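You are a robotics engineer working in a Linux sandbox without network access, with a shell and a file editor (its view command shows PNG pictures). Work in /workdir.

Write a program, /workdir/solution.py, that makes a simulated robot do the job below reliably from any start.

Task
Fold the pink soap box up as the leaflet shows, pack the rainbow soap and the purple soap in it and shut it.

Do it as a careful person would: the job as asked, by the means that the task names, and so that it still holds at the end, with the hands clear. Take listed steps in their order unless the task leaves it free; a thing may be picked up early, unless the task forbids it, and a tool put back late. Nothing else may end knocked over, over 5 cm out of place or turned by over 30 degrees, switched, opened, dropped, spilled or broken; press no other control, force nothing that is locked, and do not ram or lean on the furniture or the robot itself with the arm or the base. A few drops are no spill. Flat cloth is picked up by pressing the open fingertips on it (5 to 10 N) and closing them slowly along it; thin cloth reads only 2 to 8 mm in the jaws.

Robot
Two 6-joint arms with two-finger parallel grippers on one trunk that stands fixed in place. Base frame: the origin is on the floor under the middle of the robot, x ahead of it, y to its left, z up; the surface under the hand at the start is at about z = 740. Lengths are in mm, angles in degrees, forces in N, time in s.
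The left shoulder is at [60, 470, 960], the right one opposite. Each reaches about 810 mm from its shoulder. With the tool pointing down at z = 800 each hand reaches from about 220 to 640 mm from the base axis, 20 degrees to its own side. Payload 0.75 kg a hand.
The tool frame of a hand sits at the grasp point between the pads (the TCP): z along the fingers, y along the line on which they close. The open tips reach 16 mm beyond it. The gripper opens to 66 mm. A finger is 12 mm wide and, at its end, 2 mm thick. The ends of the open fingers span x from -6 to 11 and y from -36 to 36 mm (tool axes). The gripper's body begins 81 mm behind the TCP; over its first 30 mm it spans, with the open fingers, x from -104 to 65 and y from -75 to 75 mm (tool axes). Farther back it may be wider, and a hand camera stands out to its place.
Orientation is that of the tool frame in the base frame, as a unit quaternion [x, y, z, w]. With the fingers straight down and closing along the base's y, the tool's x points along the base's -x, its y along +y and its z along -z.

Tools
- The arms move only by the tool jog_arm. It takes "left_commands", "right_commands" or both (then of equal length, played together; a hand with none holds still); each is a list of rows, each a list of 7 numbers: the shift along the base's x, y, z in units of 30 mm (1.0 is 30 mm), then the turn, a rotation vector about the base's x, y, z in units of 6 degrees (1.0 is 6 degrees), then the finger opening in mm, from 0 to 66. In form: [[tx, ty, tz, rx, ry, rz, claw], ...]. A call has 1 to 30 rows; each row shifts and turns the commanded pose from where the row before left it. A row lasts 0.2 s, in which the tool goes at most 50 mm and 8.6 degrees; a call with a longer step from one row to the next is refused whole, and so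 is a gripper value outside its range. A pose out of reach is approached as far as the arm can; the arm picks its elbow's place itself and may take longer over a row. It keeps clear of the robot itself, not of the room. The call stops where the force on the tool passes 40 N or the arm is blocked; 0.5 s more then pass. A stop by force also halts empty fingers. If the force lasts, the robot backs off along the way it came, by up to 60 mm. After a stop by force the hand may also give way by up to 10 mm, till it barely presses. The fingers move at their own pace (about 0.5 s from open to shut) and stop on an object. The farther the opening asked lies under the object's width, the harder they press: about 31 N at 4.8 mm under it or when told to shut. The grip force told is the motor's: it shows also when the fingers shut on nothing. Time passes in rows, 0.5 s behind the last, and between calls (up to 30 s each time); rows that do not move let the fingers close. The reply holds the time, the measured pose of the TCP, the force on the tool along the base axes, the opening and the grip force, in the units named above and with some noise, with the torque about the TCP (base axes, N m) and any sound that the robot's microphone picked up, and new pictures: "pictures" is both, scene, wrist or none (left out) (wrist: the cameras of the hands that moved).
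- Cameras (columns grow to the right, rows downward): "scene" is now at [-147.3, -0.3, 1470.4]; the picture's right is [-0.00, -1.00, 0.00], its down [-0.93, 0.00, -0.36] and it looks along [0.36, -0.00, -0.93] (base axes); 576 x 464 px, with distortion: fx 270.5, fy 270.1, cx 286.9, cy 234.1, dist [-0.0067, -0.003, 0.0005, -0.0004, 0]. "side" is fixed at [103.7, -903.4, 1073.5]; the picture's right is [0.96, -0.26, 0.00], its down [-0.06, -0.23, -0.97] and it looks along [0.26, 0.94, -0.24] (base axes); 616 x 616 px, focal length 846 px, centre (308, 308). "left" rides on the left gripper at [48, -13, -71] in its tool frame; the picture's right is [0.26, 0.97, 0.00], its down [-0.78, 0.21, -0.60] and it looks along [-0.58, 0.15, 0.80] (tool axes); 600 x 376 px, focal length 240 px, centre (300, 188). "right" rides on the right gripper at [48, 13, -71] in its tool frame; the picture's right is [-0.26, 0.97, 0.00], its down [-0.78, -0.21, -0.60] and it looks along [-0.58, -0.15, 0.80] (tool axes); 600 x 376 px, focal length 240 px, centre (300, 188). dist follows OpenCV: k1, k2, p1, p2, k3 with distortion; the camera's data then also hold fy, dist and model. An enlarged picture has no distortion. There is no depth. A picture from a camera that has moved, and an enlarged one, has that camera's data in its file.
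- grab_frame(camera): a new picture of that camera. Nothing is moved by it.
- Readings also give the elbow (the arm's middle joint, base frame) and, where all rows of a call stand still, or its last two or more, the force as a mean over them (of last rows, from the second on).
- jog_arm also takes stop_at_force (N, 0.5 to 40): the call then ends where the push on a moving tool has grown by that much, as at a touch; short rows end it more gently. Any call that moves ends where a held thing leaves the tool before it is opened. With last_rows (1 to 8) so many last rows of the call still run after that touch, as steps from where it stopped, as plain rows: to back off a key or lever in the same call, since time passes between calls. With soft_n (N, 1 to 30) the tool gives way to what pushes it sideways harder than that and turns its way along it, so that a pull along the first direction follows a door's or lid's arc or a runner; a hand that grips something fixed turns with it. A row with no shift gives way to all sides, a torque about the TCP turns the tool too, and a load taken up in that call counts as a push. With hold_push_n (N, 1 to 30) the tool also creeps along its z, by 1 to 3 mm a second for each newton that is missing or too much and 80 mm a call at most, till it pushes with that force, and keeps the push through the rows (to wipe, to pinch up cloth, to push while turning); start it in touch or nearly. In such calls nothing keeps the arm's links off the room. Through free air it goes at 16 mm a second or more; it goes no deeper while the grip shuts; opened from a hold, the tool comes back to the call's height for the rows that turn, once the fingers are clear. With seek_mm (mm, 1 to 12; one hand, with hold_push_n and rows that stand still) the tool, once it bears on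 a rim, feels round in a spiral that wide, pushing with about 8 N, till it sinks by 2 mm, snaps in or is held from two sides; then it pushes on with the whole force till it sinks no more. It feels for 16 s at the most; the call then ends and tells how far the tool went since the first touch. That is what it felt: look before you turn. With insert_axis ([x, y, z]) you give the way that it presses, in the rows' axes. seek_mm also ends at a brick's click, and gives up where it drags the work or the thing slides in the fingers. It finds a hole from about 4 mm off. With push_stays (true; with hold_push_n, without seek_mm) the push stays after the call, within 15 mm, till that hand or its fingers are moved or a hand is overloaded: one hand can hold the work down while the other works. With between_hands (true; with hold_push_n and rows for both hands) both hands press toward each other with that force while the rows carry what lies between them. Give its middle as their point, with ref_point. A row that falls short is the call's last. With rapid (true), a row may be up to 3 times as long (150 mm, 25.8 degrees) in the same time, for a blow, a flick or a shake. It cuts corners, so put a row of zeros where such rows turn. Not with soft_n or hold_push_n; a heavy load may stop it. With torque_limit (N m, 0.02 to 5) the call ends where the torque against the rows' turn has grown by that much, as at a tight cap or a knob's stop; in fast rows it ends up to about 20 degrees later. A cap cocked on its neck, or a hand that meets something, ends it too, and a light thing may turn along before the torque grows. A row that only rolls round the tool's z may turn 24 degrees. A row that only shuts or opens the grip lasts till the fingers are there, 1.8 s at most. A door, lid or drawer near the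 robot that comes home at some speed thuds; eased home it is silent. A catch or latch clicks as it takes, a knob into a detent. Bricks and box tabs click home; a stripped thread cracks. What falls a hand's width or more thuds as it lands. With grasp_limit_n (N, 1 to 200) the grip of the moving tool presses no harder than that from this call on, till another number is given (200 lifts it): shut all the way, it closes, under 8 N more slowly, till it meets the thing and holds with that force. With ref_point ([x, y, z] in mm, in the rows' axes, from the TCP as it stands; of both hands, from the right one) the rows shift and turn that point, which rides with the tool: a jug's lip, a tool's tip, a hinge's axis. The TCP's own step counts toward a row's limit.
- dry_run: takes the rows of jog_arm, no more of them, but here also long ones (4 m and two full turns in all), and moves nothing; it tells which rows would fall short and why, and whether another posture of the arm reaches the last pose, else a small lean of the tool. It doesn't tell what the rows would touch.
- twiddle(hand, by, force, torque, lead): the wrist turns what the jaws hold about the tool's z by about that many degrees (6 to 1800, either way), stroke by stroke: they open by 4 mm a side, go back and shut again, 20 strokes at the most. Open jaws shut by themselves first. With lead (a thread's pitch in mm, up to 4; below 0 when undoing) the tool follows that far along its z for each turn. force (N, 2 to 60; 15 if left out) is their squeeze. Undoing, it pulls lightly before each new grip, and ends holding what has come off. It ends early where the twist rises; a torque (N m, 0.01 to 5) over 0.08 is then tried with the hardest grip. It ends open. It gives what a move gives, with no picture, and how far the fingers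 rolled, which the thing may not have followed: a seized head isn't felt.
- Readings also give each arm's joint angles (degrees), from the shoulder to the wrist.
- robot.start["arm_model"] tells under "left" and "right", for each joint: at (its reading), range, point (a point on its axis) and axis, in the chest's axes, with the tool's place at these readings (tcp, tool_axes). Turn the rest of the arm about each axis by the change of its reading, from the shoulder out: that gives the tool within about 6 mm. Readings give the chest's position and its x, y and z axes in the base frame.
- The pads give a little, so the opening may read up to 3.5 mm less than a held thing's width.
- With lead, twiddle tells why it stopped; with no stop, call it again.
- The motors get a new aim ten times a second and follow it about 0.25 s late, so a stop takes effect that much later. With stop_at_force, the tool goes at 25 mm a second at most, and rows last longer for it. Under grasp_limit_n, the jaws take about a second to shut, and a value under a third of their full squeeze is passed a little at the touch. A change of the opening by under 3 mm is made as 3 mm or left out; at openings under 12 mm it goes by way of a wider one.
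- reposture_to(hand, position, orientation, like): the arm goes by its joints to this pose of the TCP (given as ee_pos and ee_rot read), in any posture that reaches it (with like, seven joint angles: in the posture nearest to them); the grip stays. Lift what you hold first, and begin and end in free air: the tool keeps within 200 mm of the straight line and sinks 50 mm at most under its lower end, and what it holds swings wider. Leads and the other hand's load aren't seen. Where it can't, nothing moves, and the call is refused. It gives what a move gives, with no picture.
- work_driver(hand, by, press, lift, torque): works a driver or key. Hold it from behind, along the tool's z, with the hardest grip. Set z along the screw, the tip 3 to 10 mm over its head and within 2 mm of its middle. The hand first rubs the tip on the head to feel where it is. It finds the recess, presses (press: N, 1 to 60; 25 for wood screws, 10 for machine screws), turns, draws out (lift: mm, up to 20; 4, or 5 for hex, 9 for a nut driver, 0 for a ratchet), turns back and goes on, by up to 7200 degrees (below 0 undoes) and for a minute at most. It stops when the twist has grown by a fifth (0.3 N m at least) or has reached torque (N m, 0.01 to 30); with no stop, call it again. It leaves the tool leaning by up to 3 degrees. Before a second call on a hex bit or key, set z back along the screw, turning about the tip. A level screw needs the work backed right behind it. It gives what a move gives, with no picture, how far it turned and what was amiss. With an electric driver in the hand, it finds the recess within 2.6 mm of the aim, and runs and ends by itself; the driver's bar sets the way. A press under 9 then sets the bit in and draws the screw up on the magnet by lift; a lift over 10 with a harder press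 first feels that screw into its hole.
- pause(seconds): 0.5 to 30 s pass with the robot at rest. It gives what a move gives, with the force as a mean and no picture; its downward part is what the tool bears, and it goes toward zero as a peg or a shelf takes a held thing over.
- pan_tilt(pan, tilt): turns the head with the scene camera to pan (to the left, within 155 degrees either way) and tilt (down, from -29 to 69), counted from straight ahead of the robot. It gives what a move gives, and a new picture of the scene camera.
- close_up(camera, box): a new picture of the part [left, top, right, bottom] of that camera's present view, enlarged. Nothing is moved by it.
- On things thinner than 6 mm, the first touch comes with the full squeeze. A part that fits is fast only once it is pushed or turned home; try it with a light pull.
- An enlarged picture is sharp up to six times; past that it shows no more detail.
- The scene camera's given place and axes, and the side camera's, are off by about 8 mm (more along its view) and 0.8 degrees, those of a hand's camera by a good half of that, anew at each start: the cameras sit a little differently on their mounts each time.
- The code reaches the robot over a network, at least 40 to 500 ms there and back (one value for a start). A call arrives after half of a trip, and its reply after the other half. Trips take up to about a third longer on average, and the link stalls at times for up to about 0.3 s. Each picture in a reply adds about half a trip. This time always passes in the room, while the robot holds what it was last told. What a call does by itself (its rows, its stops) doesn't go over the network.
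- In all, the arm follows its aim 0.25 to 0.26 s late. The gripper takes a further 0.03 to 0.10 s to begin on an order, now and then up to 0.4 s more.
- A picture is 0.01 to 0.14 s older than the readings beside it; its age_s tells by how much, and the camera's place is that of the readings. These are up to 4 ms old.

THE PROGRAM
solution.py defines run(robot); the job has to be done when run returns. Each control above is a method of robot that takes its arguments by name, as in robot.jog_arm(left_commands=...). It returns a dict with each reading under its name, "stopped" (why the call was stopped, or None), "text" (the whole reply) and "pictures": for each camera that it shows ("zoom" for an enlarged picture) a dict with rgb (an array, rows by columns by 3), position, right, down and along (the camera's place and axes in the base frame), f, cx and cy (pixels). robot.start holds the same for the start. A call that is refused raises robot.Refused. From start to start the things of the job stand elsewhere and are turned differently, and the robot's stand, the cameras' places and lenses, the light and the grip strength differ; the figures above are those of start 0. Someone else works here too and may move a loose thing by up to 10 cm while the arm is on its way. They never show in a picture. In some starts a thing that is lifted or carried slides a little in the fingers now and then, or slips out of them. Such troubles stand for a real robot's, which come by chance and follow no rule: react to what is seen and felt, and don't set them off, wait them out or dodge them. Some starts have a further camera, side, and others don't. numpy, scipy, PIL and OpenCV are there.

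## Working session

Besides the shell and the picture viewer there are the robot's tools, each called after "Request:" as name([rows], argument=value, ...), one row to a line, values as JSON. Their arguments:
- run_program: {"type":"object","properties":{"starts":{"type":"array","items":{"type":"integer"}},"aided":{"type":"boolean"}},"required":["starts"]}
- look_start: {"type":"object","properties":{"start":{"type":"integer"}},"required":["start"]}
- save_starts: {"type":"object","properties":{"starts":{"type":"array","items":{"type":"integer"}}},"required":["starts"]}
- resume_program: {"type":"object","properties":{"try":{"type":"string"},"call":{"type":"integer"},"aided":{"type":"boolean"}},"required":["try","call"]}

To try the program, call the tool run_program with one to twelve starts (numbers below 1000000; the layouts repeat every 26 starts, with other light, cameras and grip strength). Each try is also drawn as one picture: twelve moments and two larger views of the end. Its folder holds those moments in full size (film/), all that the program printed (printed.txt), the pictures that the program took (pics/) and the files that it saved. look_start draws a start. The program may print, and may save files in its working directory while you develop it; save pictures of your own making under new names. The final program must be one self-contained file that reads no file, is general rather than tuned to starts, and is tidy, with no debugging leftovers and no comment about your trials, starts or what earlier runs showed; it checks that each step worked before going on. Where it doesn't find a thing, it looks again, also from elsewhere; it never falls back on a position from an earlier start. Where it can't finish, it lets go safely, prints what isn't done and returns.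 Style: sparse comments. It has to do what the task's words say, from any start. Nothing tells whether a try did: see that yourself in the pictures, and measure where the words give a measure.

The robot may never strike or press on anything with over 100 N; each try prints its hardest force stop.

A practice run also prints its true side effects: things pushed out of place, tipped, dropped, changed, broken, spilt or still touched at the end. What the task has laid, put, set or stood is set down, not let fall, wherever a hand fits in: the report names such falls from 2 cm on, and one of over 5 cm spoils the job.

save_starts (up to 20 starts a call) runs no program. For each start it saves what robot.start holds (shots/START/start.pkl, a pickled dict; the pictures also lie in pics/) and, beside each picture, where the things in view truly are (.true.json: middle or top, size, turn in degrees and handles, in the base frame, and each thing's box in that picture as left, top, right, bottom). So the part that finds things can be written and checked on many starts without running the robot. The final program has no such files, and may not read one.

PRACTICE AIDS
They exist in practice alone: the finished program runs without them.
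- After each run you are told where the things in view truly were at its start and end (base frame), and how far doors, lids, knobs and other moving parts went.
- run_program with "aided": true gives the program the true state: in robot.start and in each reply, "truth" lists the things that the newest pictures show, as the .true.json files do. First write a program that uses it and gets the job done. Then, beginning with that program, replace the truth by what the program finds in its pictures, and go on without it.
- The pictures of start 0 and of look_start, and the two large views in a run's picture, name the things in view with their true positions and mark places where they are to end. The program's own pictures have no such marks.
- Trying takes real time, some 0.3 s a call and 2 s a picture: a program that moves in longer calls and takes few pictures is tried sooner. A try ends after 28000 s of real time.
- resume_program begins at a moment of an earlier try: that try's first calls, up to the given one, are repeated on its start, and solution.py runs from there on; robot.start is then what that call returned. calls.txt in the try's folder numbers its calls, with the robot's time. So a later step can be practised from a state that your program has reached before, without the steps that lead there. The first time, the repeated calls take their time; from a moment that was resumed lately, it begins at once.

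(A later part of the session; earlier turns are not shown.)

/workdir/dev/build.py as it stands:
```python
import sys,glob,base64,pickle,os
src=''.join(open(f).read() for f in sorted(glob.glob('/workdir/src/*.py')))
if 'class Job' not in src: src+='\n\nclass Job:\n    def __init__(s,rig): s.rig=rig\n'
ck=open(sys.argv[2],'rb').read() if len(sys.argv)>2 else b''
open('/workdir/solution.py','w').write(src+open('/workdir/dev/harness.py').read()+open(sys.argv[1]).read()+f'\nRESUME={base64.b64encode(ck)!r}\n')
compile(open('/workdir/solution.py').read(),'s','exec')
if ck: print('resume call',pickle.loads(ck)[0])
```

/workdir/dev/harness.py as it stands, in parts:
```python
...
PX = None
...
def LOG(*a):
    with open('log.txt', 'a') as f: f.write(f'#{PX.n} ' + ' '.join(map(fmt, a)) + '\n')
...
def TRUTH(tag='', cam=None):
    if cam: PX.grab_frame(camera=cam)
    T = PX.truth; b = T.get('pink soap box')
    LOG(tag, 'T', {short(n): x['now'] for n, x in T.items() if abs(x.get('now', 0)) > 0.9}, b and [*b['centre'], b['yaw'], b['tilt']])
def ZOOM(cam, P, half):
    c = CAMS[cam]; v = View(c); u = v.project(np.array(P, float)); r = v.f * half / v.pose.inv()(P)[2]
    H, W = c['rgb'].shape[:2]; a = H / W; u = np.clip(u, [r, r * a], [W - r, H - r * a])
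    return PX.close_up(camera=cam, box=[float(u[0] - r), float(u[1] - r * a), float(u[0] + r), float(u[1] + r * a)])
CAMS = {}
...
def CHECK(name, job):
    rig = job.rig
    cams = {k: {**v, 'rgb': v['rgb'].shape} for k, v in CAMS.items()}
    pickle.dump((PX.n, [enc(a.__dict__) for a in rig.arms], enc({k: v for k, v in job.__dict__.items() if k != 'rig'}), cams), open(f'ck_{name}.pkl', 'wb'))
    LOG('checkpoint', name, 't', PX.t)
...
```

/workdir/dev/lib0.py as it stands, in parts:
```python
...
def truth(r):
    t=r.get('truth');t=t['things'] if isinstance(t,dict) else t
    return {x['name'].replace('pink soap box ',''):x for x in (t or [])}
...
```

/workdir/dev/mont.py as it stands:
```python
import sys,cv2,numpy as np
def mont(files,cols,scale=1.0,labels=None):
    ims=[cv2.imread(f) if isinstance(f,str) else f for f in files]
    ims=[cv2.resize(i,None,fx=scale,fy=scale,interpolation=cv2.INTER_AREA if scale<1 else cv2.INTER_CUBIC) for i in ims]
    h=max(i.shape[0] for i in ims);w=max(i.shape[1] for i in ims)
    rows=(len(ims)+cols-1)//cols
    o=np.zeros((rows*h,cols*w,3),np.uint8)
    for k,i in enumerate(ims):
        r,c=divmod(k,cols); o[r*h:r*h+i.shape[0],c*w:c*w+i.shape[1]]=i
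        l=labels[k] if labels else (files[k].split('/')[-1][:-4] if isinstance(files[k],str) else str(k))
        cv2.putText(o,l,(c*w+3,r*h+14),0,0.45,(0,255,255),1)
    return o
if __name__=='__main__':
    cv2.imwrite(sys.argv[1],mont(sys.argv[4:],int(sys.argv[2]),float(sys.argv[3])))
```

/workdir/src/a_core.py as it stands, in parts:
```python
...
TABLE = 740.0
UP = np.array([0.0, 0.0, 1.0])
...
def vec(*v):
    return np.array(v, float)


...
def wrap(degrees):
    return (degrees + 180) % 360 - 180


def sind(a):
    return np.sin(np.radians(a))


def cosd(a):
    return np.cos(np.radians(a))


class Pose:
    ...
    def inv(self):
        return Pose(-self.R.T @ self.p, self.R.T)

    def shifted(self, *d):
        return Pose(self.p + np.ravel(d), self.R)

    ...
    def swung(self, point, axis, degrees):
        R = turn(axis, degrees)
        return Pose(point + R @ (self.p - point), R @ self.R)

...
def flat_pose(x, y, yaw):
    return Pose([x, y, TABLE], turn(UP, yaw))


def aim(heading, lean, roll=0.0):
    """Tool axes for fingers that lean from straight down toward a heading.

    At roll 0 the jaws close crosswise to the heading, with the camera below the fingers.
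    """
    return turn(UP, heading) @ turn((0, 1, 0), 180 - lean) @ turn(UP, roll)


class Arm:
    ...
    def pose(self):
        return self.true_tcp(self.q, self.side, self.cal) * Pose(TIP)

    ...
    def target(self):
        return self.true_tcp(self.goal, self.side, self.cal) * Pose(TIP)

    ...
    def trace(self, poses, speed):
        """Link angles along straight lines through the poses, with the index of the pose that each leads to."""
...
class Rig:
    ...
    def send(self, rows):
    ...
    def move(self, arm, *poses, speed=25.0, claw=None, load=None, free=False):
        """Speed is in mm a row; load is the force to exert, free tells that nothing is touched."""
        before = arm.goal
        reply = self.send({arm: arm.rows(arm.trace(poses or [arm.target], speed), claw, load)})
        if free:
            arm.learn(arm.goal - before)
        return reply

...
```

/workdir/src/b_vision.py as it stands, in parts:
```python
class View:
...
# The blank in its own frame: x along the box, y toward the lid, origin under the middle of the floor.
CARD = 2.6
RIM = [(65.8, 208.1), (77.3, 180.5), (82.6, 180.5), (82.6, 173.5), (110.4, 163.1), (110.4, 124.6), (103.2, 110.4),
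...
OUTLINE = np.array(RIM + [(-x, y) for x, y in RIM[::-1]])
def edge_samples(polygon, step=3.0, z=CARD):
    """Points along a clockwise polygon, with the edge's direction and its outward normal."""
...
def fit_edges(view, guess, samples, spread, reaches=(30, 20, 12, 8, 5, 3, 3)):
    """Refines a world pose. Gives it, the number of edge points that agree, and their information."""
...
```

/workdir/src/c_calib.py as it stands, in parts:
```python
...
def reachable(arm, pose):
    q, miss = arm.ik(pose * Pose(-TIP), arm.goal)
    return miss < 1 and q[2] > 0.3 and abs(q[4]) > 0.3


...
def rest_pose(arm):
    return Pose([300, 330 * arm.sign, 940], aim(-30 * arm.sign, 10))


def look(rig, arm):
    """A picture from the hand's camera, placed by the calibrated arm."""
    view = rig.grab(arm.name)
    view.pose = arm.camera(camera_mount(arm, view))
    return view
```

```bash
cd /workdir; cat $(ls -d runs/* | tail -1)/log.txt
```

```text
#33 calib 14 115.1 [325.3  49.4 740. ] -88.0 [[ 1.4  0.7 -0.6 -3.3 -1.4  0.8 -0.1 -0.  -0.1 -0.1 -0.1 -0.1 -0.  -0.1 -5.3  0.2  8.1 -0.1  0.1  0.4] [-0.4  0.3  0.4 -2.1  0.4 -1.5 -0.  -0.  -0.1 -0.  -0.1 -0.  -0.  -0.1 -0.3 -0.1  4.3  0.5  0.1 -0.3]] [ 0.4  0.1  0.5 -0.1 -0.  -0.1 -0.8  0.7  0.6 -0.6  1.4  1.1 -1.   0.5 -0.4  0. ]
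#33 cal T {} [322.0 53.0 741.0 -87.0 0]
#33 checkpoint cal t 54.9
#34 err [-1.   1.3 -0.4]
#35 err [-0.6  0.2 -0.8] [ 0.9 -1.8  2.1]
#36 4 at [-2.1  2.3  1.8] [-1.8  1.7  1.3]
#37 2 at [-2.3  2.6  0.6] [-1.6  1.4  4. ]
#38 0 at [-2.   2.4  0.6] [-2.8  2.7  6.4]
#39 -2 at [-0.7  0.3  0.3] [-3.8  3.6  9.3]
#40 [0 0 -10] at [-0.2 -0.1  0.2] [-0.5 -0.2 16.1]
#41 [0 0 -20] at [-0.2  0.   0.1] [ 0.8 -3.  22.5]
#42 [6 0 -20] at [ 0.1 -0.2  0.6] [-8.4 -0.3 21.6]
#43 [0 6 -20] at [0.2 0.  0.5] [  3.7 -13.5  27. ]
#44 [0 0 -20] at [-0.1  0.1  0.6] [ 1.9 -1.6 24.6]
#46 err [ 1.2  0.5 -1.1]
#47 err [1.  0.3 0.6] [-3.4  3.7  2.7]
#48 4 at [0.7 0.4 4.1] [-2.9  4.7  3.3]
#49 2 at [ 2.  -0.4  3. ] [-2.5  2.7  2.5]
#50 0 at [ 3.  -1.5  2.9] [-2.2  1.8  4.8]
#51 -2 at [ 3.2 -1.9  2.7] [-4.4  5.   7.8]
#52 [0 0 -10] at [ 3.7 -1.8  2.3] [-1.9  5.  20.1]
#53 [0 0 -20] at [ 3.7 -1.8  2.2] [-2.6 -0.8 23.8]
#54 [6 0 -20] at [ 3.9 -1.9  2. ] [-11.7   2.1  29.3]
#55 [0 6 -20] at [ 4.2 -1.8  2. ] [-2.  -3.2 31.4]
#56 [0 0 -20] at [ 4.  -1.8  2.1] [-1.1 -1.7 26.5]
#59 err [ 1.6 -2.5  1.4]
#60 err [ 0.  -0.1 -1.4] [1.1 2.5 2.5]
#61 4 at [-0.1 -1.6  2.1] [-1.5 -2.6  1.8]
#62 2 at [-0.2 -1.5  1.5] [-1.5 -3.   3.4]
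#63 0 at [-0.3 -1.4  1.2] [-2.2 -5.4  6.3]
#64 -2 at [-0.1 -0.9  1. ] [-5.  -8.8  9.6]
#65 [0 0 -10] at [-0.1 -0.6  0.7] [-0.8 -3.  18.6]
#66 [0 0 -20] at [-0.3 -0.5  0.6] [-1.9 -2.1 23.2]
#67 [6 0 -20] at [-0.1 -0.6  0.5] [-6.1  1.  25.4]
#68 [0 6 -20] at [-0.1 -0.3  0.7] [-1.9 -9.9 28.9]
#69 [0 0 -20] at [-0.2 -0.4  0.6] [ 0.4  0.4 27.5]
#71 err [2.1 0.4 0.1]
#72 err [3.3 0.5 1.8] [-2.6 -4.6  2.2]
#73 4 at [ 3.6 -0.5  4.5] [-4.5 -6.7  3.8]
#74 2 at [ 3.3 -0.4  3. ] [-3.1 -4.8  4.2]
#75 0 at [3.1 0.5 2.9] [-3.5 -6.8  5.8]
#76 -2 at [3.3 1.3 2.8] [-4.9 -6.8  8.8]
#77 [0 0 -10] at [4.1 2.8 2.6] [-0.2 -2.3 17.6]
#78 [0 0 -20] at [4.1 2.8 2.2] [ 0.4  0.9 22.7]
#79 [6 0 -20] at [4.3 2.7 2.1] [-7.5  2.3 25.7]
#80 [0 6 -20] at [4.2 2.9 2.3] [-1.6 -4.8 23.4]
#81 [0 0 -20] at [4.1 2.8 2.3] [ 0.5  2.6 22.4]
#84 end T {} [310.0 50.0 741.0 -87.0 0]
```

```bash
cd /workdir; sed -i 's/^CARD = 2.6/CARD = 2.9/' src/b_vision.py; cat >> src/c_calib.py <<'E'


def placed(point, R, on_tool=(0, 0, 0)):
    """The hand's pose that puts a point of the tool, counted from the finger ends, at a place."""
    return Pose(point - R @ np.array(on_tool, float), R)
E
cat > dev/x2.py <<'E'
def seebox(job,a,tag=''):
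    v=look(job.rig,a);B,n,_=fit_edges(v,job.box,edge_samples(OUTLINE),vec(15,15,1.5,.4,.4,5))
    job.box=B;LOG('box',tag,B.p,B.yaw,n);TRUTH(tag);return B
def experiment(job):
    rig=job.rig;L,R=rig.arms;B=job.box
    p=Pose(B((10,0,CARD)),aim(90,35))
    rig.move(R,p.shifted(0,0,25),claw=0,free=True);rig.move(R,p.shifted(0,0,3),speed=4);rig.move(R,load=(0,0,-25))
    for lean,down,push in((15,3,5),(35,3,5),(55,3,5)):
        T=aim(B.yaw,lean,-90);f=(0,33,0);d=B.R[:,0];zf=2*sind(lean)
        rig.move(L,placed(B((-130,0,50)),T,f),claw=66,free=True);B=seebox(job,L,f'--- lean {lean}')
        rig.move(L,placed(B((-127,0,8)),T,f),speed=6,free=True)
        at=lambda:B.inv()(L.pose(f))
        rig.move(L,placed(B((-127,0,zf)),T,f),speed=3,load=-down*UP);LOG('down',at(),L.force)
        rig.move(L,placed(B((-122.7,0,zf)),T,f),speed=2,load=-down*UP+push*d);LOG('in',at(),L.force);TRUTH('in','left')
        for a in(10,20,35,50):
            rad=d*cosd(a)-UP*sind(a)
            rig.move(L,placed(B((-86.5-36.2*cosd(a),0,zf+36.2*sind(a))),T,f),speed=2,load=push*rad);LOG(a,at(),L.force);TRUTH(a,'left')
        rig.move(L,placed(B((-135,0,35)),T,f),speed=5,load=(0,0,0));TRUTH('off','left')
        if PX.truth.get('left side',{}).get('now',0)>3:break
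    rig.robot.pause(seconds=10);TRUTH('later','left')
    CHECK('lift',job)
E
python3 dev/build.py dev/x2.py runs/008_start9/ck_cal.pkl
```

```text
resume call 33
```

Request:
resume_program(try="runs/008_start9", call=33, aided=true)

```text
start 9: the program ran to its end; ended at 120 s after 53 calls; force stops 0; side effects: soap box is still touched; picture: runs/009_start9/film.png
truly, at the start (base frame, mm): pink soap box middle [322.0, 53.0, 741.0], turned -87.0 degrees; rainbow soap middle [406.0, -261.0, 758.0], turned -165.0 degrees; pink soap box inside top [323.0, 53.0, 743.0], turned -87.0 degrees; purple soap middle [424.0, -355.0, 758.0], turned -172.0 degrees; soap board middle [415.0, -308.0, 743.0], turned -169.0 degrees; pink soap box right front ear middle [256.0, -54.0, 741.0], turned to 0.0 degrees (shut 90.0, open 0.0); pink soap box front wall middle [252.0, 50.0, 741.0], turned to -0.0 degrees (shut 90.0, open 0.0); pink soap box right side middle [326.0, -52.0, 741.0], turned to 0.0 degrees (shut 90.0, open 0.0); pink soap box wall top middle [231.0, 49.0, 741.0], turned to -0.0 degrees (shut 90.0, open 0.0); pink soap box inner wall middle [210.0, 48.0, 741.0], turned to -0.0 degrees (shut 90.0, open 0.0); pink soap box right back ear middle [395.0, -48.0, 741.0], turned to 0.0 degrees (shut 90.0, open 0.0); pink soap box back wall middle [391.0, 56.0, 741.0], turned to -0.0 degrees (shut 90.0, open 0.0); pink soap box left front ear middle [247.0, 154.0, 741.0], turned to 0.0 degrees (shut 90.0, open 0.0); pink soap box left side middle [317.0, 158.0, 741.0], turned to 0.0 degrees (shut 90.0, open 0.0); pink soap box right lid wing middle [462.0, -36.0, 741.0], turned to 0.0 degrees (shut 90.0, open 0.0); pink soap box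 lid middle [456.0, 59.0, 741.0], turned to -0.0 degrees (shut 90.0, open 0.0)
truly, at the end (base frame, mm): pink soap box middle [322.0, 52.0, 741.0], turned -88.0 degrees; rainbow soap middle [406.0, -261.0, 758.0], turned -165.0 degrees; pink soap box inside top [323.0, 52.0, 743.0], turned -88.0 degrees; purple soap middle [424.0, -355.0, 758.0], turned -172.0 degrees; pink soap box back wall middle [391.0, 54.0, 741.0], turned to 0.1 degrees (shut 90.0, open 0.0); pink soap box left side middle [317.0, 156.0, 742.0], turned to 0.4 degrees (shut 90.0, open 0.0); pink soap box front wall middle [252.0, 49.0, 741.0], turned to 0.0 degrees (shut 90.0, open 0.0); pink soap box right side middle [326.0, -53.0, 741.0], turned to 0.1 degrees (shut 90.0, open 0.0); pink soap box wall top middle [230.0, 48.0, 742.0], turned to -0.0 degrees (shut 90.0, open 0.0); pink soap box left back ear middle [386.0, 159.0, 742.0], turned to 0.1 degrees (shut 90.0, open 0.0); pink soap box left front ear middle [247.0, 153.0, 742.0], turned to -0.0 degrees (shut 90.0, open 0.0); pink soap box right back ear middle [395.0, -50.0, 742.0], turned to 0.1 degrees (shut 90.0, open 0.0); pink soap box inner wall middle [209.0, 47.0, 742.0], turned to -0.0 degrees (shut 90.0, open 0.0); pink soap box right front ear middle [256.0, -55.0, 742.0], turned to 0.0 degrees (shut 90.0, open 0.0); pink soap box lid middle [456.0, 57.0, 742.0], turned to -0.0 degrees (shut 90.0, open 0.0); pink soap box left lid wing middle [454.0, 152.0, 742.0], turned to -0.0 degrees (shut 90.0, open 0.0)
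truly, parts that move: pink soap box right front ear turns from 90 (shut) to 0 (open) degrees: 0 at the start, 0 to 0 on the way, 0 at the end; pink soap box front wall turns from 90 (shut) to 0 (open) degrees: -0 at the start, -0 to -0 on the way, 0 at the end; pink soap box right side turns from 90 (shut) to 0 (open) degrees: 0 at the start, 0 to 0.1 on the way, 0.1 at the end; pink soap box wall top turns from 90 (shut) to 0 (open) degrees: -0 at the start, -0 to -0 on the way, -0 at the end; pink soap box inner wall turns from 90 (shut) to 0 (open) degrees: -0 at the start, -0 to -0 on the way, -0 at the end; pink soap box right back ear turns from 90 (shut) to 0 (open) degrees: 0 at the start, 0 to 0.1 on the way, 0.1 at the end; pink soap box back wall turns from 90 (shut) to 0 (open) degrees: -0 at the start, -0 to 0.1 on the way, 0.1 at the end; pink soap box left front ear turns from 90 (shut) to 0 (open) degrees: 0 at the start, 0 to 0 on the way, -0 at the end
```

```bash
cd /workdir; cat $(ls -d runs/* | tail -1)/log.txt
```

```text
#38 box --- lean 15 [322.5  51.3 738.7] -88.2 128
#38 --- lean 15 T {} [322.0 53.0 741.0 -87.0 0]
#40 down [-129.4   -3.1   -0. ] [-1.4  5.1 14.5]
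#41 in [-121.2   -0.7   -0.1] [-7.1 10.4  4.1]
#42 in T {} [322.0 53.0 741.0 -87.0 0]
#43 10 [-121.2   -1.1    3.5] [-2.3  7.2 -5.9]
#44 10 T {LS:6.7} [322.0 53.0 741.0 -88.0 0]
#45 20 [-113.3    0.7   14.9] [-1.4  1.8 -4.5]
#46 20 T {} [322.0 53.0 741.0 -88.0 0]
#47 35 [-110.5    1.    22.2] [-1.   1.9 -4. ]
#48 35 T {} [322.0 52.0 741.0 -88.0 0]
#49 50 [-106.1   -0.5   27.1] [-0.5  1.1 -4.1]
#50 50 T {} [322.0 52.0 741.0 -88.0 0]
#52 off T {} [322.0 52.0 741.0 -88.0 0]
#54 box --- lean 35 [324.4  49.4 738.8] -88.1 148
#54 --- lean 35 T {} [322.0 52.0 741.0 -88.0 0]
#56 down [-126.7   -1.3    0.6] [-8.5  8.4 13.4]
#57 in [-122.6    0.3    1.1] [-5.  11.9  7.5]
#58 in T {} [321.0 52.0 741.0 -88.0 0]
#59 10 [-122.5    1.3    3.9] [ 2.5  6.8 -5.4]
#60 10 T {LS:5.8} [322.0 52.0 741.0 -88.0 0]
#61 20 [-114.9   -1.5   15.1] [ 0.   0.7 -3.7]
#62 20 T {} [322.0 52.0 741.0 -88.0 0]
#63 35 [-112.2   -2.1   22.1] [-0.9  1.2 -3.2]
#64 35 T {} [322.0 52.0 741.0 -88.0 0]
#65 50 [-107.1   -2.1   27.4] [-1.4  1.3 -3.1]
#66 50 T {} [322.0 52.0 741.0 -88.0 0]
#68 off T {} [322.0 52.0 741.0 -88.0 0]
#70 box --- lean 55 [325.5  49.7 738.1] -88.2 188
#70 --- lean 55 T {} [322.0 52.0 741.0 -88.0 0]
#72 down [-127.2   -0.7    1.7] [-3.7  5.   8.5]
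#73 in [-124.     0.1    2.3] [-5.2 12.  14. ]
#74 in T {} [322.0 52.0 741.0 -88.0 0]
#75 10 [-118.5   -3.3   10.6] [ 4.2 -2.  -5. ]
#76 10 T {} [322.0 52.0 741.0 -88.0 0]
#77 20 [-117.5   -3.1   15.5] [ 4.3 -1.6 -5.4]
#78 20 T {} [322.0 52.0 741.0 -88.0 0]
#79 35 [-114.7   -3.    22.8] [-2.   1.1 -3.4]
#80 35 T {} [322.0 52.0 741.0 -88.0 0]
#81 50 [-109.6   -3.9   27.2] [-0.9  0.9 -4.5]
#82 50 T {} [322.0 52.0 741.0 -88.0 0]
#84 off T {} [322.0 52.0 741.0 -88.0 0]
#86 later T {} [322.0 52.0 741.0 -88.0 0]
#86 checkpoint lift t 120.0
```

```bash
cd /workdir; cat > dev/x2.py <<'E'
def seebox(job,a,tag=''):
    v=look(job.rig,a);B,n,_=fit_edges(v,job.box,edge_samples(OUTLINE),vec(15,15,1.5,.4,.4,5))
    job.box=B;LOG('box',tag,B.p,B.yaw,n);return B
def experiment(job):
    rig=job.rig;L,R=rig.arms;B=job.box
    p=Pose(B((10,0,CARD)),aim(90,35))
    rig.move(R,p.shifted(0,0,25),claw=0,free=True);rig.move(R,p.shifted(0,0,3),speed=4);rig.move(R,load=(0,0,-28))
    for lean,down,push,sp,top in((10,5,6,4,25),(10,5,11,4,25),(0,8,11,4,25),(25,5,11,4,25),(10,5,15,4,25),(10,5,11,8,40)):
        T=aim(B.yaw,lean,-90);f=(0,33,0);d=B.R[:,0];zf=2*sind(lean)
        rig.move(L,placed(B((-130,0,50)),T,f),claw=66,free=True);B=seebox(job,L,f'--- {lean,down,push,sp,top}');B.p[2]=TABLE
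        rig.move(L,placed(B((-126,0,8)),T,f),speed=6,free=True)
        at=lambda:B.inv()(L.pose(f))
        rig.move(L,placed(B((-126,0,zf)),T,f),speed=3,load=-down*UP)
        rig.move(L,placed(B((-122.7,0,zf)),T,f),speed=2,load=-down*UP+push*d);LOG('in',at(),L.force)
        rows=[]
        for a in np.arange(5,top+1,5):
            rad=d*cosd(a)-UP*sind(a);tan=d*sind(a)+UP*cosd(a)
            if a%(sp*1.25)==0: rows+=L.rows(L.trace([placed(B((-86.5-36.2*cosd(a),0,zf+36.2*sind(a))),T,f)],10),None,push*rad+1.5*tan)
        rig.send({L:rows});LOG(a,at(),L.force);TRUTH(a,'left')
        if PX.truth.get('left side',{}).get('now',0)>10:
            for a in (45,70,90):
                rad=d*cosd(a)-UP*sind(a)
                rig.move(L,placed(B((-86.5-34*cosd(a),0,zf+34*sind(a))),T,f),speed=4,load=push*rad*(a<50));LOG(a,at(),L.force);TRUTH(a,'left')
        rig.move(L,placed(B((-135,0,35)),T,f),speed=5,load=(0,0,0));TRUTH('off','left')
        if PX.truth.get('left side',{}).get('now',0)>3:break
    rig.robot.pause(seconds=10);TRUTH('later','left')
    CHECK('lift',job)
E
python3 dev/build.py dev/x2.py runs/008_start9/ck_cal.pkl
```

```text
resume call 33
```

Request:
resume_program(try="runs/008_start9", call=33, aided=true)

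```text
start 9: the program ran to its end; ended at 99 s after 29 calls; force stops 0; side effects: soap box is still touched; picture: runs/010_start9/film.png
truly, at the start (base frame, mm): pink soap box middle [322.0, 53.0, 741.0], turned -87.0 degrees; rainbow soap middle [406.0, -261.0, 758.0], turned -165.0 degrees; pink soap box inside top [323.0, 53.0, 743.0], turned -87.0 degrees; purple soap middle [424.0, -355.0, 758.0], turned -172.0 degrees; soap board middle [415.0, -308.0, 743.0], turned -169.0 degrees; pink soap box right front ear middle [256.0, -54.0, 741.0], turned to 0.0 degrees (shut 90.0, open 0.0); pink soap box front wall middle [252.0, 50.0, 741.0], turned to -0.0 degrees (shut 90.0, open 0.0); pink soap box right side middle [326.0, -52.0, 741.0], turned to 0.0 degrees (shut 90.0, open 0.0); pink soap box wall top middle [231.0, 49.0, 741.0], turned to -0.0 degrees (shut 90.0, open 0.0); pink soap box inner wall middle [210.0, 48.0, 741.0], turned to -0.0 degrees (shut 90.0, open 0.0); pink soap box right back ear middle [395.0, -48.0, 741.0], turned to 0.0 degrees (shut 90.0, open 0.0); pink soap box back wall middle [391.0, 56.0, 741.0], turned to -0.0 degrees (shut 90.0, open 0.0); pink soap box left front ear middle [247.0, 154.0, 741.0], turned to 0.0 degrees (shut 90.0, open 0.0); pink soap box left side middle [317.0, 158.0, 741.0], turned to 0.0 degrees (shut 90.0, open 0.0); pink soap box right lid wing middle [462.0, -36.0, 741.0], turned to 0.0 degrees (shut 90.0, open 0.0); pink soap box lid middle [456.0, 59.0, 741.0], turned to -0.0 degrees (shut 90.0, open 0.0)
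truly, at the end (base frame, mm): pink soap box middle [323.0, 49.0, 741.0], turned -88.0 degrees; rainbow soap middle [406.0, -261.0, 758.0], turned -165.0 degrees; pink soap box inside top [324.0, 49.0, 743.0], turned -88.0 degrees; purple soap middle [424.0, -355.0, 758.0], turned -172.0 degrees; pink soap box left side middle [318.0, 152.0, 749.0], turned to 24.2 degrees (shut 90.0, open 0.0); pink soap box back wall middle [392.0, 51.0, 741.0], turned to 0.2 degrees (shut 90.0, open 0.0); pink soap box front wall middle [253.0, 46.0, 742.0], turned to 0.0 degrees (shut 90.0, open 0.0); pink soap box left back ear middle [387.0, 154.0, 749.0], turned to 0.2 degrees (shut 90.0, open 0.0); pink soap box left front ear middle [248.0, 148.0, 749.0], turned to 0.0 degrees (shut 90.0, open 0.0); pink soap box right side middle [327.0, -56.0, 742.0], turned to 0.1 degrees (shut 90.0, open 0.0); pink soap box wall top middle [231.0, 45.0, 742.0], turned to -0.0 degrees (shut 90.0, open 0.0); pink soap box right back ear middle [396.0, -53.0, 742.0], turned to 0.2 degrees (shut 90.0, open 0.0); pink soap box inner wall middle [210.0, 44.0, 742.0], turned to -0.0 degrees (shut 90.0, open 0.0); pink soap box right front ear middle [257.0, -58.0, 742.0], turned to 0.0 degrees (shut 90.0, open 0.0); pink soap box lid middle [457.0, 54.0, 742.0], turned to -0.0 degrees (shut 90.0, open 0.0); pink soap box left lid wing middle [455.0, 149.0, 742.0], turned to -0.0 degrees (shut 90.0, open 0.0)
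truly, parts that move: pink soap box right front ear turns from 90 (shut) to 0 (open) degrees: 0 at the start, 0 to 0 on the way, 0 at the end; pink soap box front wall turns from 90 (shut) to 0 (open) degrees: -0 at the start, -0 to -0 on the way, 0 at the end; pink soap box right side turns from 90 (shut) to 0 (open) degrees: 0 at the start, 0 to 0.1 on the way, 0.1 at the end; pink soap box wall top turns from 90 (shut) to 0 (open) degrees: -0 at the start, -0 to -0 on the way, -0 at the end; pink soap box inner wall turns from 90 (shut) to 0 (open) degrees: -0 at the start, -0 to -0 on the way, -0 at the end; pink soap box right back ear turns from 90 (shut) to 0 (open) degrees: 0 at the start, 0 to 0.2 on the way, 0.2 at the end; pink soap box back wall turns from 90 (shut) to 0 (open) degrees: -0 at the start, -0 to 0.2 on the way, 0.2 at the end; pink soap box left front ear turns from 90 (shut) to 0 (open) degrees: 0 at the start, 0 to 0 on the way, 0 at the end
```

```bash
cd /workdir; cat $(ls -d runs/* | tail -1)/log.txt
```

```text
#38 box --- (10, 5, 6, 4, 25) [322.2  50.9 739.3] -88.2 122
#41 in [-121.3   -2.7   -1.8] [-6.3 11.3  5.6]
#42 25 [-109.9    1.2   18.2] [-1.3  2.  -3. ]
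#43 25 T {} [321.0 52.0 741.0 -88.0 0]
#45 off T {} [321.0 52.0 741.0 -88.0 0]
#47 box --- (10, 5, 11, 4, 25) [321.6  49.6 739.9] -88.2 123
#50 in [-121.6    0.7   -1.3] [-5.6 19.6  8. ]
#51 25 [-119.2    0.7   11.2] [-1.6 13.8 -4.4]
#52 25 T {LS:21.2} [321.0 51.0 741.0 -88.0 0]
#53 45 [-115.7    0.6   17.7] [-1.1 13.  -0.9]
#54 45 T {LS:33.2} [321.0 51.0 741.0 -88.0 0]
#55 70 [-105.8    1.2   29.1] [-6.9 22.9  9.3]
#56 70 T {LS:55.7} [321.0 51.0 741.0 -88.0 0]
#57 90 [-105.6    6.9   31. ] [-9.2 35.2  5.8]
#58 90 T {LS:24.3} [323.0 49.0 741.0 -88.0 0]
#60 off T {LS:24.3} [323.0 49.0 741.0 -88.0 0]
#62 later T {LS:24.2} [323.0 49.0 741.0 -88.0 0]
#62 checkpoint lift t 98.6
```

```bash
cd /workdir/runs/010_start9; ls pics/*.png | tr '\n' ' '; ls film; python3 /workdir/dev/mont.py /workdir/dev/m.png 3 .9 $(ls pics/*left.png | tail -6|head -5) film/$(ls film | tail -3 | head -1)
```

```text
pics/050_left.png pics/056_left.png pics/058_left.png pics/060_left.png pics/066_left.png pics/069_left.png pics/071_left.png pics/073_left.png pics/076_left.png pics/079_left.png 00_52s.png
01_59s.png
02_59s.png
03_64s.png
04_71s.png
05_76s.png
06_76s.png
07_82s.png
08_88s.png
09_99s.png
10_99s.png
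11_99s.png
```

View /workdir/dev/m.png

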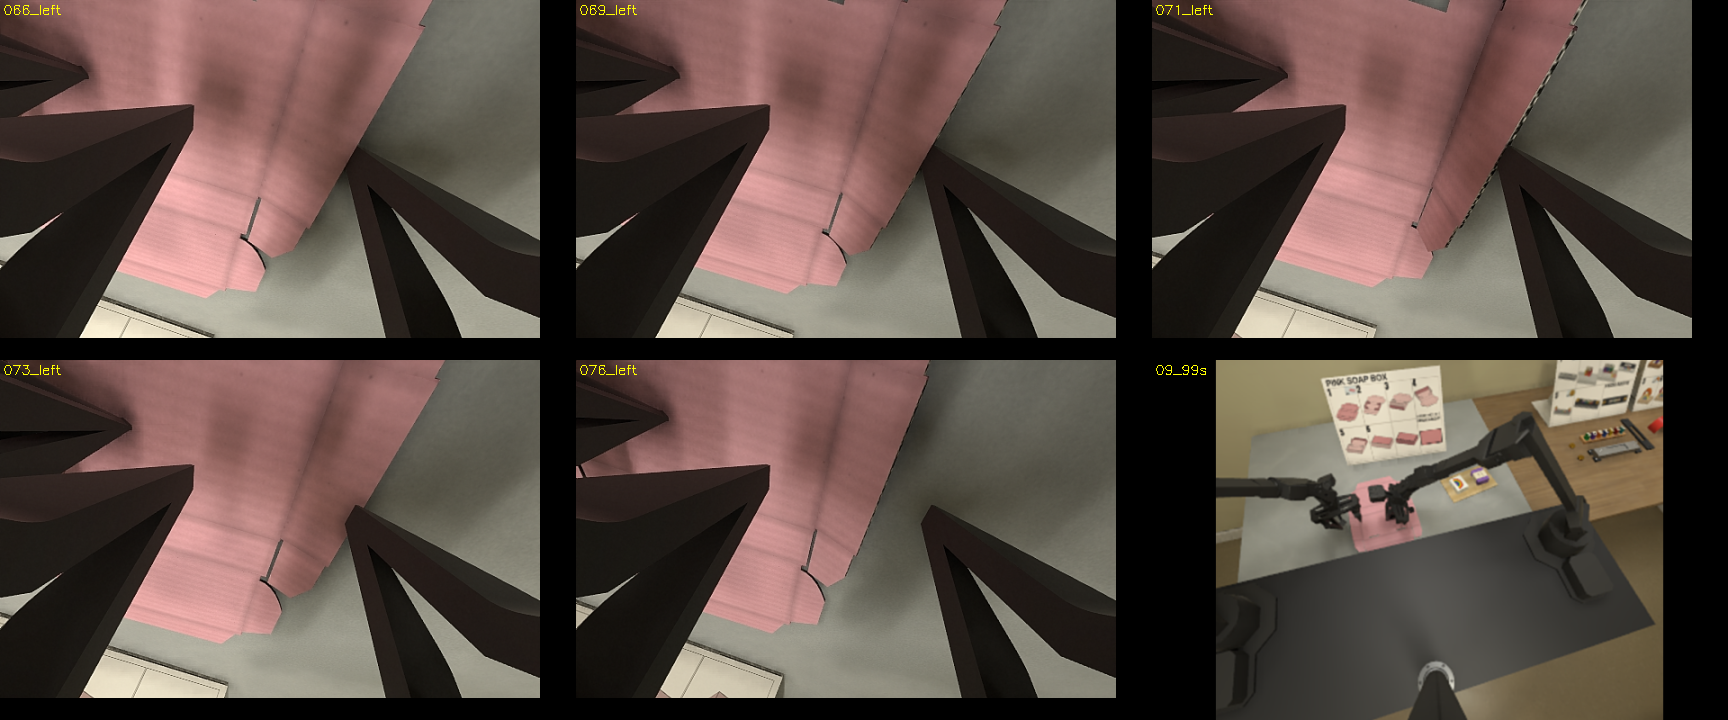

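```bash
cd /workdir; cat > dev/x3.py <<'E'
def experiment(job):
    rig=job.rig;L,R=rig.arms;B=job.box;B.p[2]=TABLE;B.p[1]-=2
    rig.move(L,L.target.shifted(0,60,60));rig.move(R,R.target.shifted(0,0,20),load=(0,0,0),speed=5)
    p=Pose(B((50,0,CARD)),aim(80,45))
    rig.move(R,p.shifted(0,0,25),claw=0,free=True);rig.move(R,p.shifted(0,0,3),speed=4);rig.move(R,load=(0,0,-20))
    T=aim(B.yaw,40,-90);f=(0,33,0);at=lambda:B.inv()(L.pose(f))
    rig.move(L,placed(B((-135,0,5)),T,f),speed=10,free=True)
    arc=lambda a,r=28:placed(B((-86.5-r*cosd(a)-1.5*sind(a),0,1.5+r*sind(a)-1.5*cosd(a))),T,f)
    rig.move(L,arc(15),speed=5);a0=15
    for top in(60,90,110,125,140,155):
        rig.move(L,*[arc(a) for a in np.linspace(a0,top,6)],speed=5);LOG(top,at(),L.force);TRUTH(top,'left')
        a0=top-50;rig.move(L,*[arc(a) for a in np.linspace(top,a0,4)],speed=8);TRUTH('back','left')
    rig.move(L,L.target.shifted(0,40,20),rest_pose(L));rig.move(R,R.target.shifted(0,0,60),load=(0,0,0));
    rig.move(R,rest_pose(R),speed=40)
    for x,y,yaw in((0,0,90),(0,69,90),(0,194,90),(104,0,0)):
        a=L if x==0 else R
        v=look(rig,L) ;b=PX.truth.get('pink soap box');TRUTH('before','scene');b=PX.truth['pink soap box'];B=flat_pose(*b['centre'][:2],b['yaw'])
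        p=Pose(B((x,y,CARD)),aim(wrap(2*(B.yaw+yaw))/2,0))
        if not reachable(a,p):LOG('skip');continue
        rig.move(a,p.shifted(0,0,70),claw=66,free=True);rig.move(a,p.shifted(0,0,8),speed=10);rig.move(a,p,speed=3,load=(0,0,-5))
        rig.move(a,p.swung(p.p,UP,15),speed=4);LOG(a.force);rig.move(a,a.target.shifted(0,0,70),load=(0,0,0));rig.move(a,rest_pose(a),speed=40)
    TRUTH('end','scene')
    c=View(CAMS['side']);LOG(c.pose.p,c.pose.R[:,2]);hd=np.degrees(np.arctan2(c.pose.R[1,2],c.pose.R[0,2]))
    for roll in(0,90):
        rig.move(L,Pose((330,150,860),aim(wrap(2*(hd+roll))/2,0)),claw=66,free=True);LOG(L.pose.p,L.pose.R[:,0]);ZOOM('side',L.pose.p+[0,0,110],150)
    PX.grab_frame(camera='side')
E
python3 dev/build.py dev/x3.py runs/010_start9/ck_lift.pkl
```

```text
resume call 62
```

Request:
resume_program(try="runs/010_start9", call=62, aided=true)

```text
start 9: the program ran to its end; ended at 198 s after 66 calls; force stops 0; side effects: none; picture: runs/011_start9/film.png
truly, at the start (base frame, mm): pink soap box middle [322.0, 53.0, 741.0], turned -87.0 degrees; rainbow soap middle [406.0, -261.0, 758.0], turned -165.0 degrees; pink soap box inside top [323.0, 53.0, 743.0], turned -87.0 degrees; purple soap middle [424.0, -355.0, 758.0], turned -172.0 degrees; soap board middle [415.0, -308.0, 743.0], turned -169.0 degrees; pink soap box right front ear middle [256.0, -54.0, 741.0], turned to 0.0 degrees (shut 90.0, open 0.0); pink soap box front wall middle [252.0, 50.0, 741.0], turned to -0.0 degrees (shut 90.0, open 0.0); pink soap box right side middle [326.0, -52.0, 741.0], turned to 0.0 degrees (shut 90.0, open 0.0); pink soap box wall top middle [231.0, 49.0, 741.0], turned to -0.0 degrees (shut 90.0, open 0.0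); pink soap box inner wall middle [210.0, 48.0, 741.0], turned to -0.0 degrees (shut 90.0, open 0.0); pink soap box right back ear middle [395.0, -48.0, 741.0], turned to 0.0 degrees (shut 90.0, open 0.0); pink soap box back wall middle [391.0, 56.0, 741.0], turned to -0.0 degrees (shut 90.0, open 0.0); pink soap box left front ear middle [247.0, 154.0, 741.0], turned to 0.0 degrees (shut 90.0, open 0.0); pink soap box left side middle [317.0, 158.0, 741.0], turned to 0.0 degrees (shut 90.0, open 0.0); pink soap box right lid wing middle [462.0, -36.0, 741.0], turned to 0.0 degrees (shut 90.0, open 0.0); pink soap box lid middle [456.0, 59.0, 741.0], turned to -0.0 degrees (shut 90.0, open 0.0)
truly, at the end (base frame, mm): pink soap box middle [309.0, 30.0, 741.0], turned -77.0 degrees; rainbow soap middle [406.0, -261.0, 758.0], turned -165.0 degrees; pink soap box inside top [311.0, 30.0, 743.0], turned -77.0 degrees; purple soap middle [424.0, -355.0, 758.0], turned -172.0 degrees; pink soap box left back ear middle [354.0, 145.0, 749.0], turned to 0.2 degrees (shut 90.0, open 0.0); pink soap box left side middle [287.0, 130.0, 749.0], turned to 25.0 degrees (shut 90.0, open 0.0); pink soap box left lid wing middle [422.0, 152.0, 742.0], turned to 0.0 degrees (shut 90.0, open 0.0); pink soap box left front ear middle [218.0, 115.0, 749.0], turned to -0.0 degrees (shut 90.0, open 0.0); pink soap box back wall middle [377.0, 45.0, 742.0], turned to 0.0 degrees (shut 90.0, open 0.0); pink soap box lid middle [440.0, 59.0, 742.0], turned to -0.0 degrees (shut 90.0, open 0.0); pink soap box front wall middle [241.0, 15.0, 742.0], turned to 0.2 degrees (shut 90.0, open 0.0); pink soap box wall top middle [220.0, 10.0, 742.0], turned to -0.0 degrees (shut 90.0, open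 0.0); pink soap box lid flap middle [499.0, 72.0, 742.0], turned to -0.0 degrees (shut 90.0, open 0.0); pink soap box inner wall middle [200.0, 5.0, 742.0], turned to -0.0 degrees (shut 90.0, open 0.0); soap board middle [415.0, -308.0, 743.0], turned -169.0 degrees; pink soap box right back ear middle [399.0, -57.0, 742.0], turned to 0.2 degrees (shut 90.0, open 0.0)
truly, parts that move: pink soap box right front ear turns from 90 (shut) to 0 (open) degrees: 0 at the start, 0 to 0.2 on the way, 0.2 at the end; pink soap box front wall turns from 90 (shut) to 0 (open) degrees: -0 at the start, -0 to 0.2 on the way, 0.2 at the end; pink soap box right side turns from 90 (shut) to 0 (open) degrees: 0 at the start, 0 to 0.4 on the way, 0 at the end; pink soap box wall top turns from 90 (shut) to 0 (open) degrees: -0 at the start, -0 to -0 on the way, -0 at the end; pink soap box inner wall turns from 90 (shut) to 0 (open) degrees: -0 at the start, -0 to -0 on the way, -0 at the end; pink soap box right back ear turns from 90 (shut) to 0 (open) degrees: 0 at the start, 0 to 0.2 on the way, 0.2 at the end; pink soap box back wall turns from 90 (shut) to 0 (open) degrees: -0 at the start, -0 to 0.2 on the way, 0 at the end; pink soap box left front ear turns from 90 (shut) to 0 (open) degrees: 0 at the start, 0 to 0 on the way, -0 at the end
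```

```bash
cd /workdir; cd $(ls -d runs/* | tail -1); cat log.txt; python3 /workdir/dev/mont.py /workdir/dev/m.png 3 .9 pics/*zoom.png pics/*side.png
```

```text
#70 60 [-103.9    0.7   22.6] [-1.7  3.9 -4.8]
#71 60 T {LS:44.1} [316.0 41.0 741.0 -87.0 0]
#73 back T {LS:25.0} [316.0 41.0 741.0 -87.0 0]
#74 90 [-87.6   0.3  29.3] [-3.9  3.2  2.2]
#75 90 T {LS:25.2} [316.0 41.0 741.0 -87.0 0]
#77 back T {LS:25.2} [316.0 41.0 741.0 -87.0 0]
#78 110 [-77.8   0.1  28.5] [-3.7  3.4  2.4]
#79 110 T {LS:25.2} [316.0 41.0 741.0 -87.0 0]
#81 back T {LS:25.2} [316.0 41.0 741.0 -87.0 0]
#82 125 [-70.8  -0.1  25.2] [-4.5  3.3  2.7]
#83 125 T {LS:25.2} [316.0 41.0 741.0 -87.0 0]
#85 back T {LS:25.2} [316.0 41.0 741.0 -87.0 0]
#86 140 [-65.5  -0.9  21.4] [-3.3  3.1  2.2]
#87 140 T {LS:25.2} [316.0 41.0 741.0 -87.0 0]
#89 back T {LS:25.2} [316.0 41.0 741.0 -87.0 0]
#90 155 [-60.6  -0.1  15.5] [-2.7  3.5  3.2]
#91 155 T {LS:25.2} [316.0 41.0 741.0 -87.0 0]
#93 back T {LS:25.2} [316.0 41.0 741.0 -87.0 0]
#98 before T {LS:25.0} [311.0 31.0 742.0 -87.0 0]
#102 [ 2.  -5.3  0.1]
#106 before T {LS:25.0} [317.0 31.0 741.0 -86.0 0]
#110 [ 3.6 -5.7 -1.6]
#114 before T {LS:25.0} [321.0 29.0 742.0 -84.0 0]
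#114 skip
#116 before T {LS:25.0} [321.0 29.0 742.0 -84.0 0]
#120 [-3.8 -6.8  6.3]
#123 end T {LS:25.0} [309.0 30.0 741.0 -77.0 0]
#123 [ 270.9  680.2 1068.3] [ 0.1 -1.  -0.3]
#124 [329.8 149.5 860.3] [-0.1  1.  -0. ]
#126 [331.  149.7 859.8] [-1.  -0.1  0. ]
```

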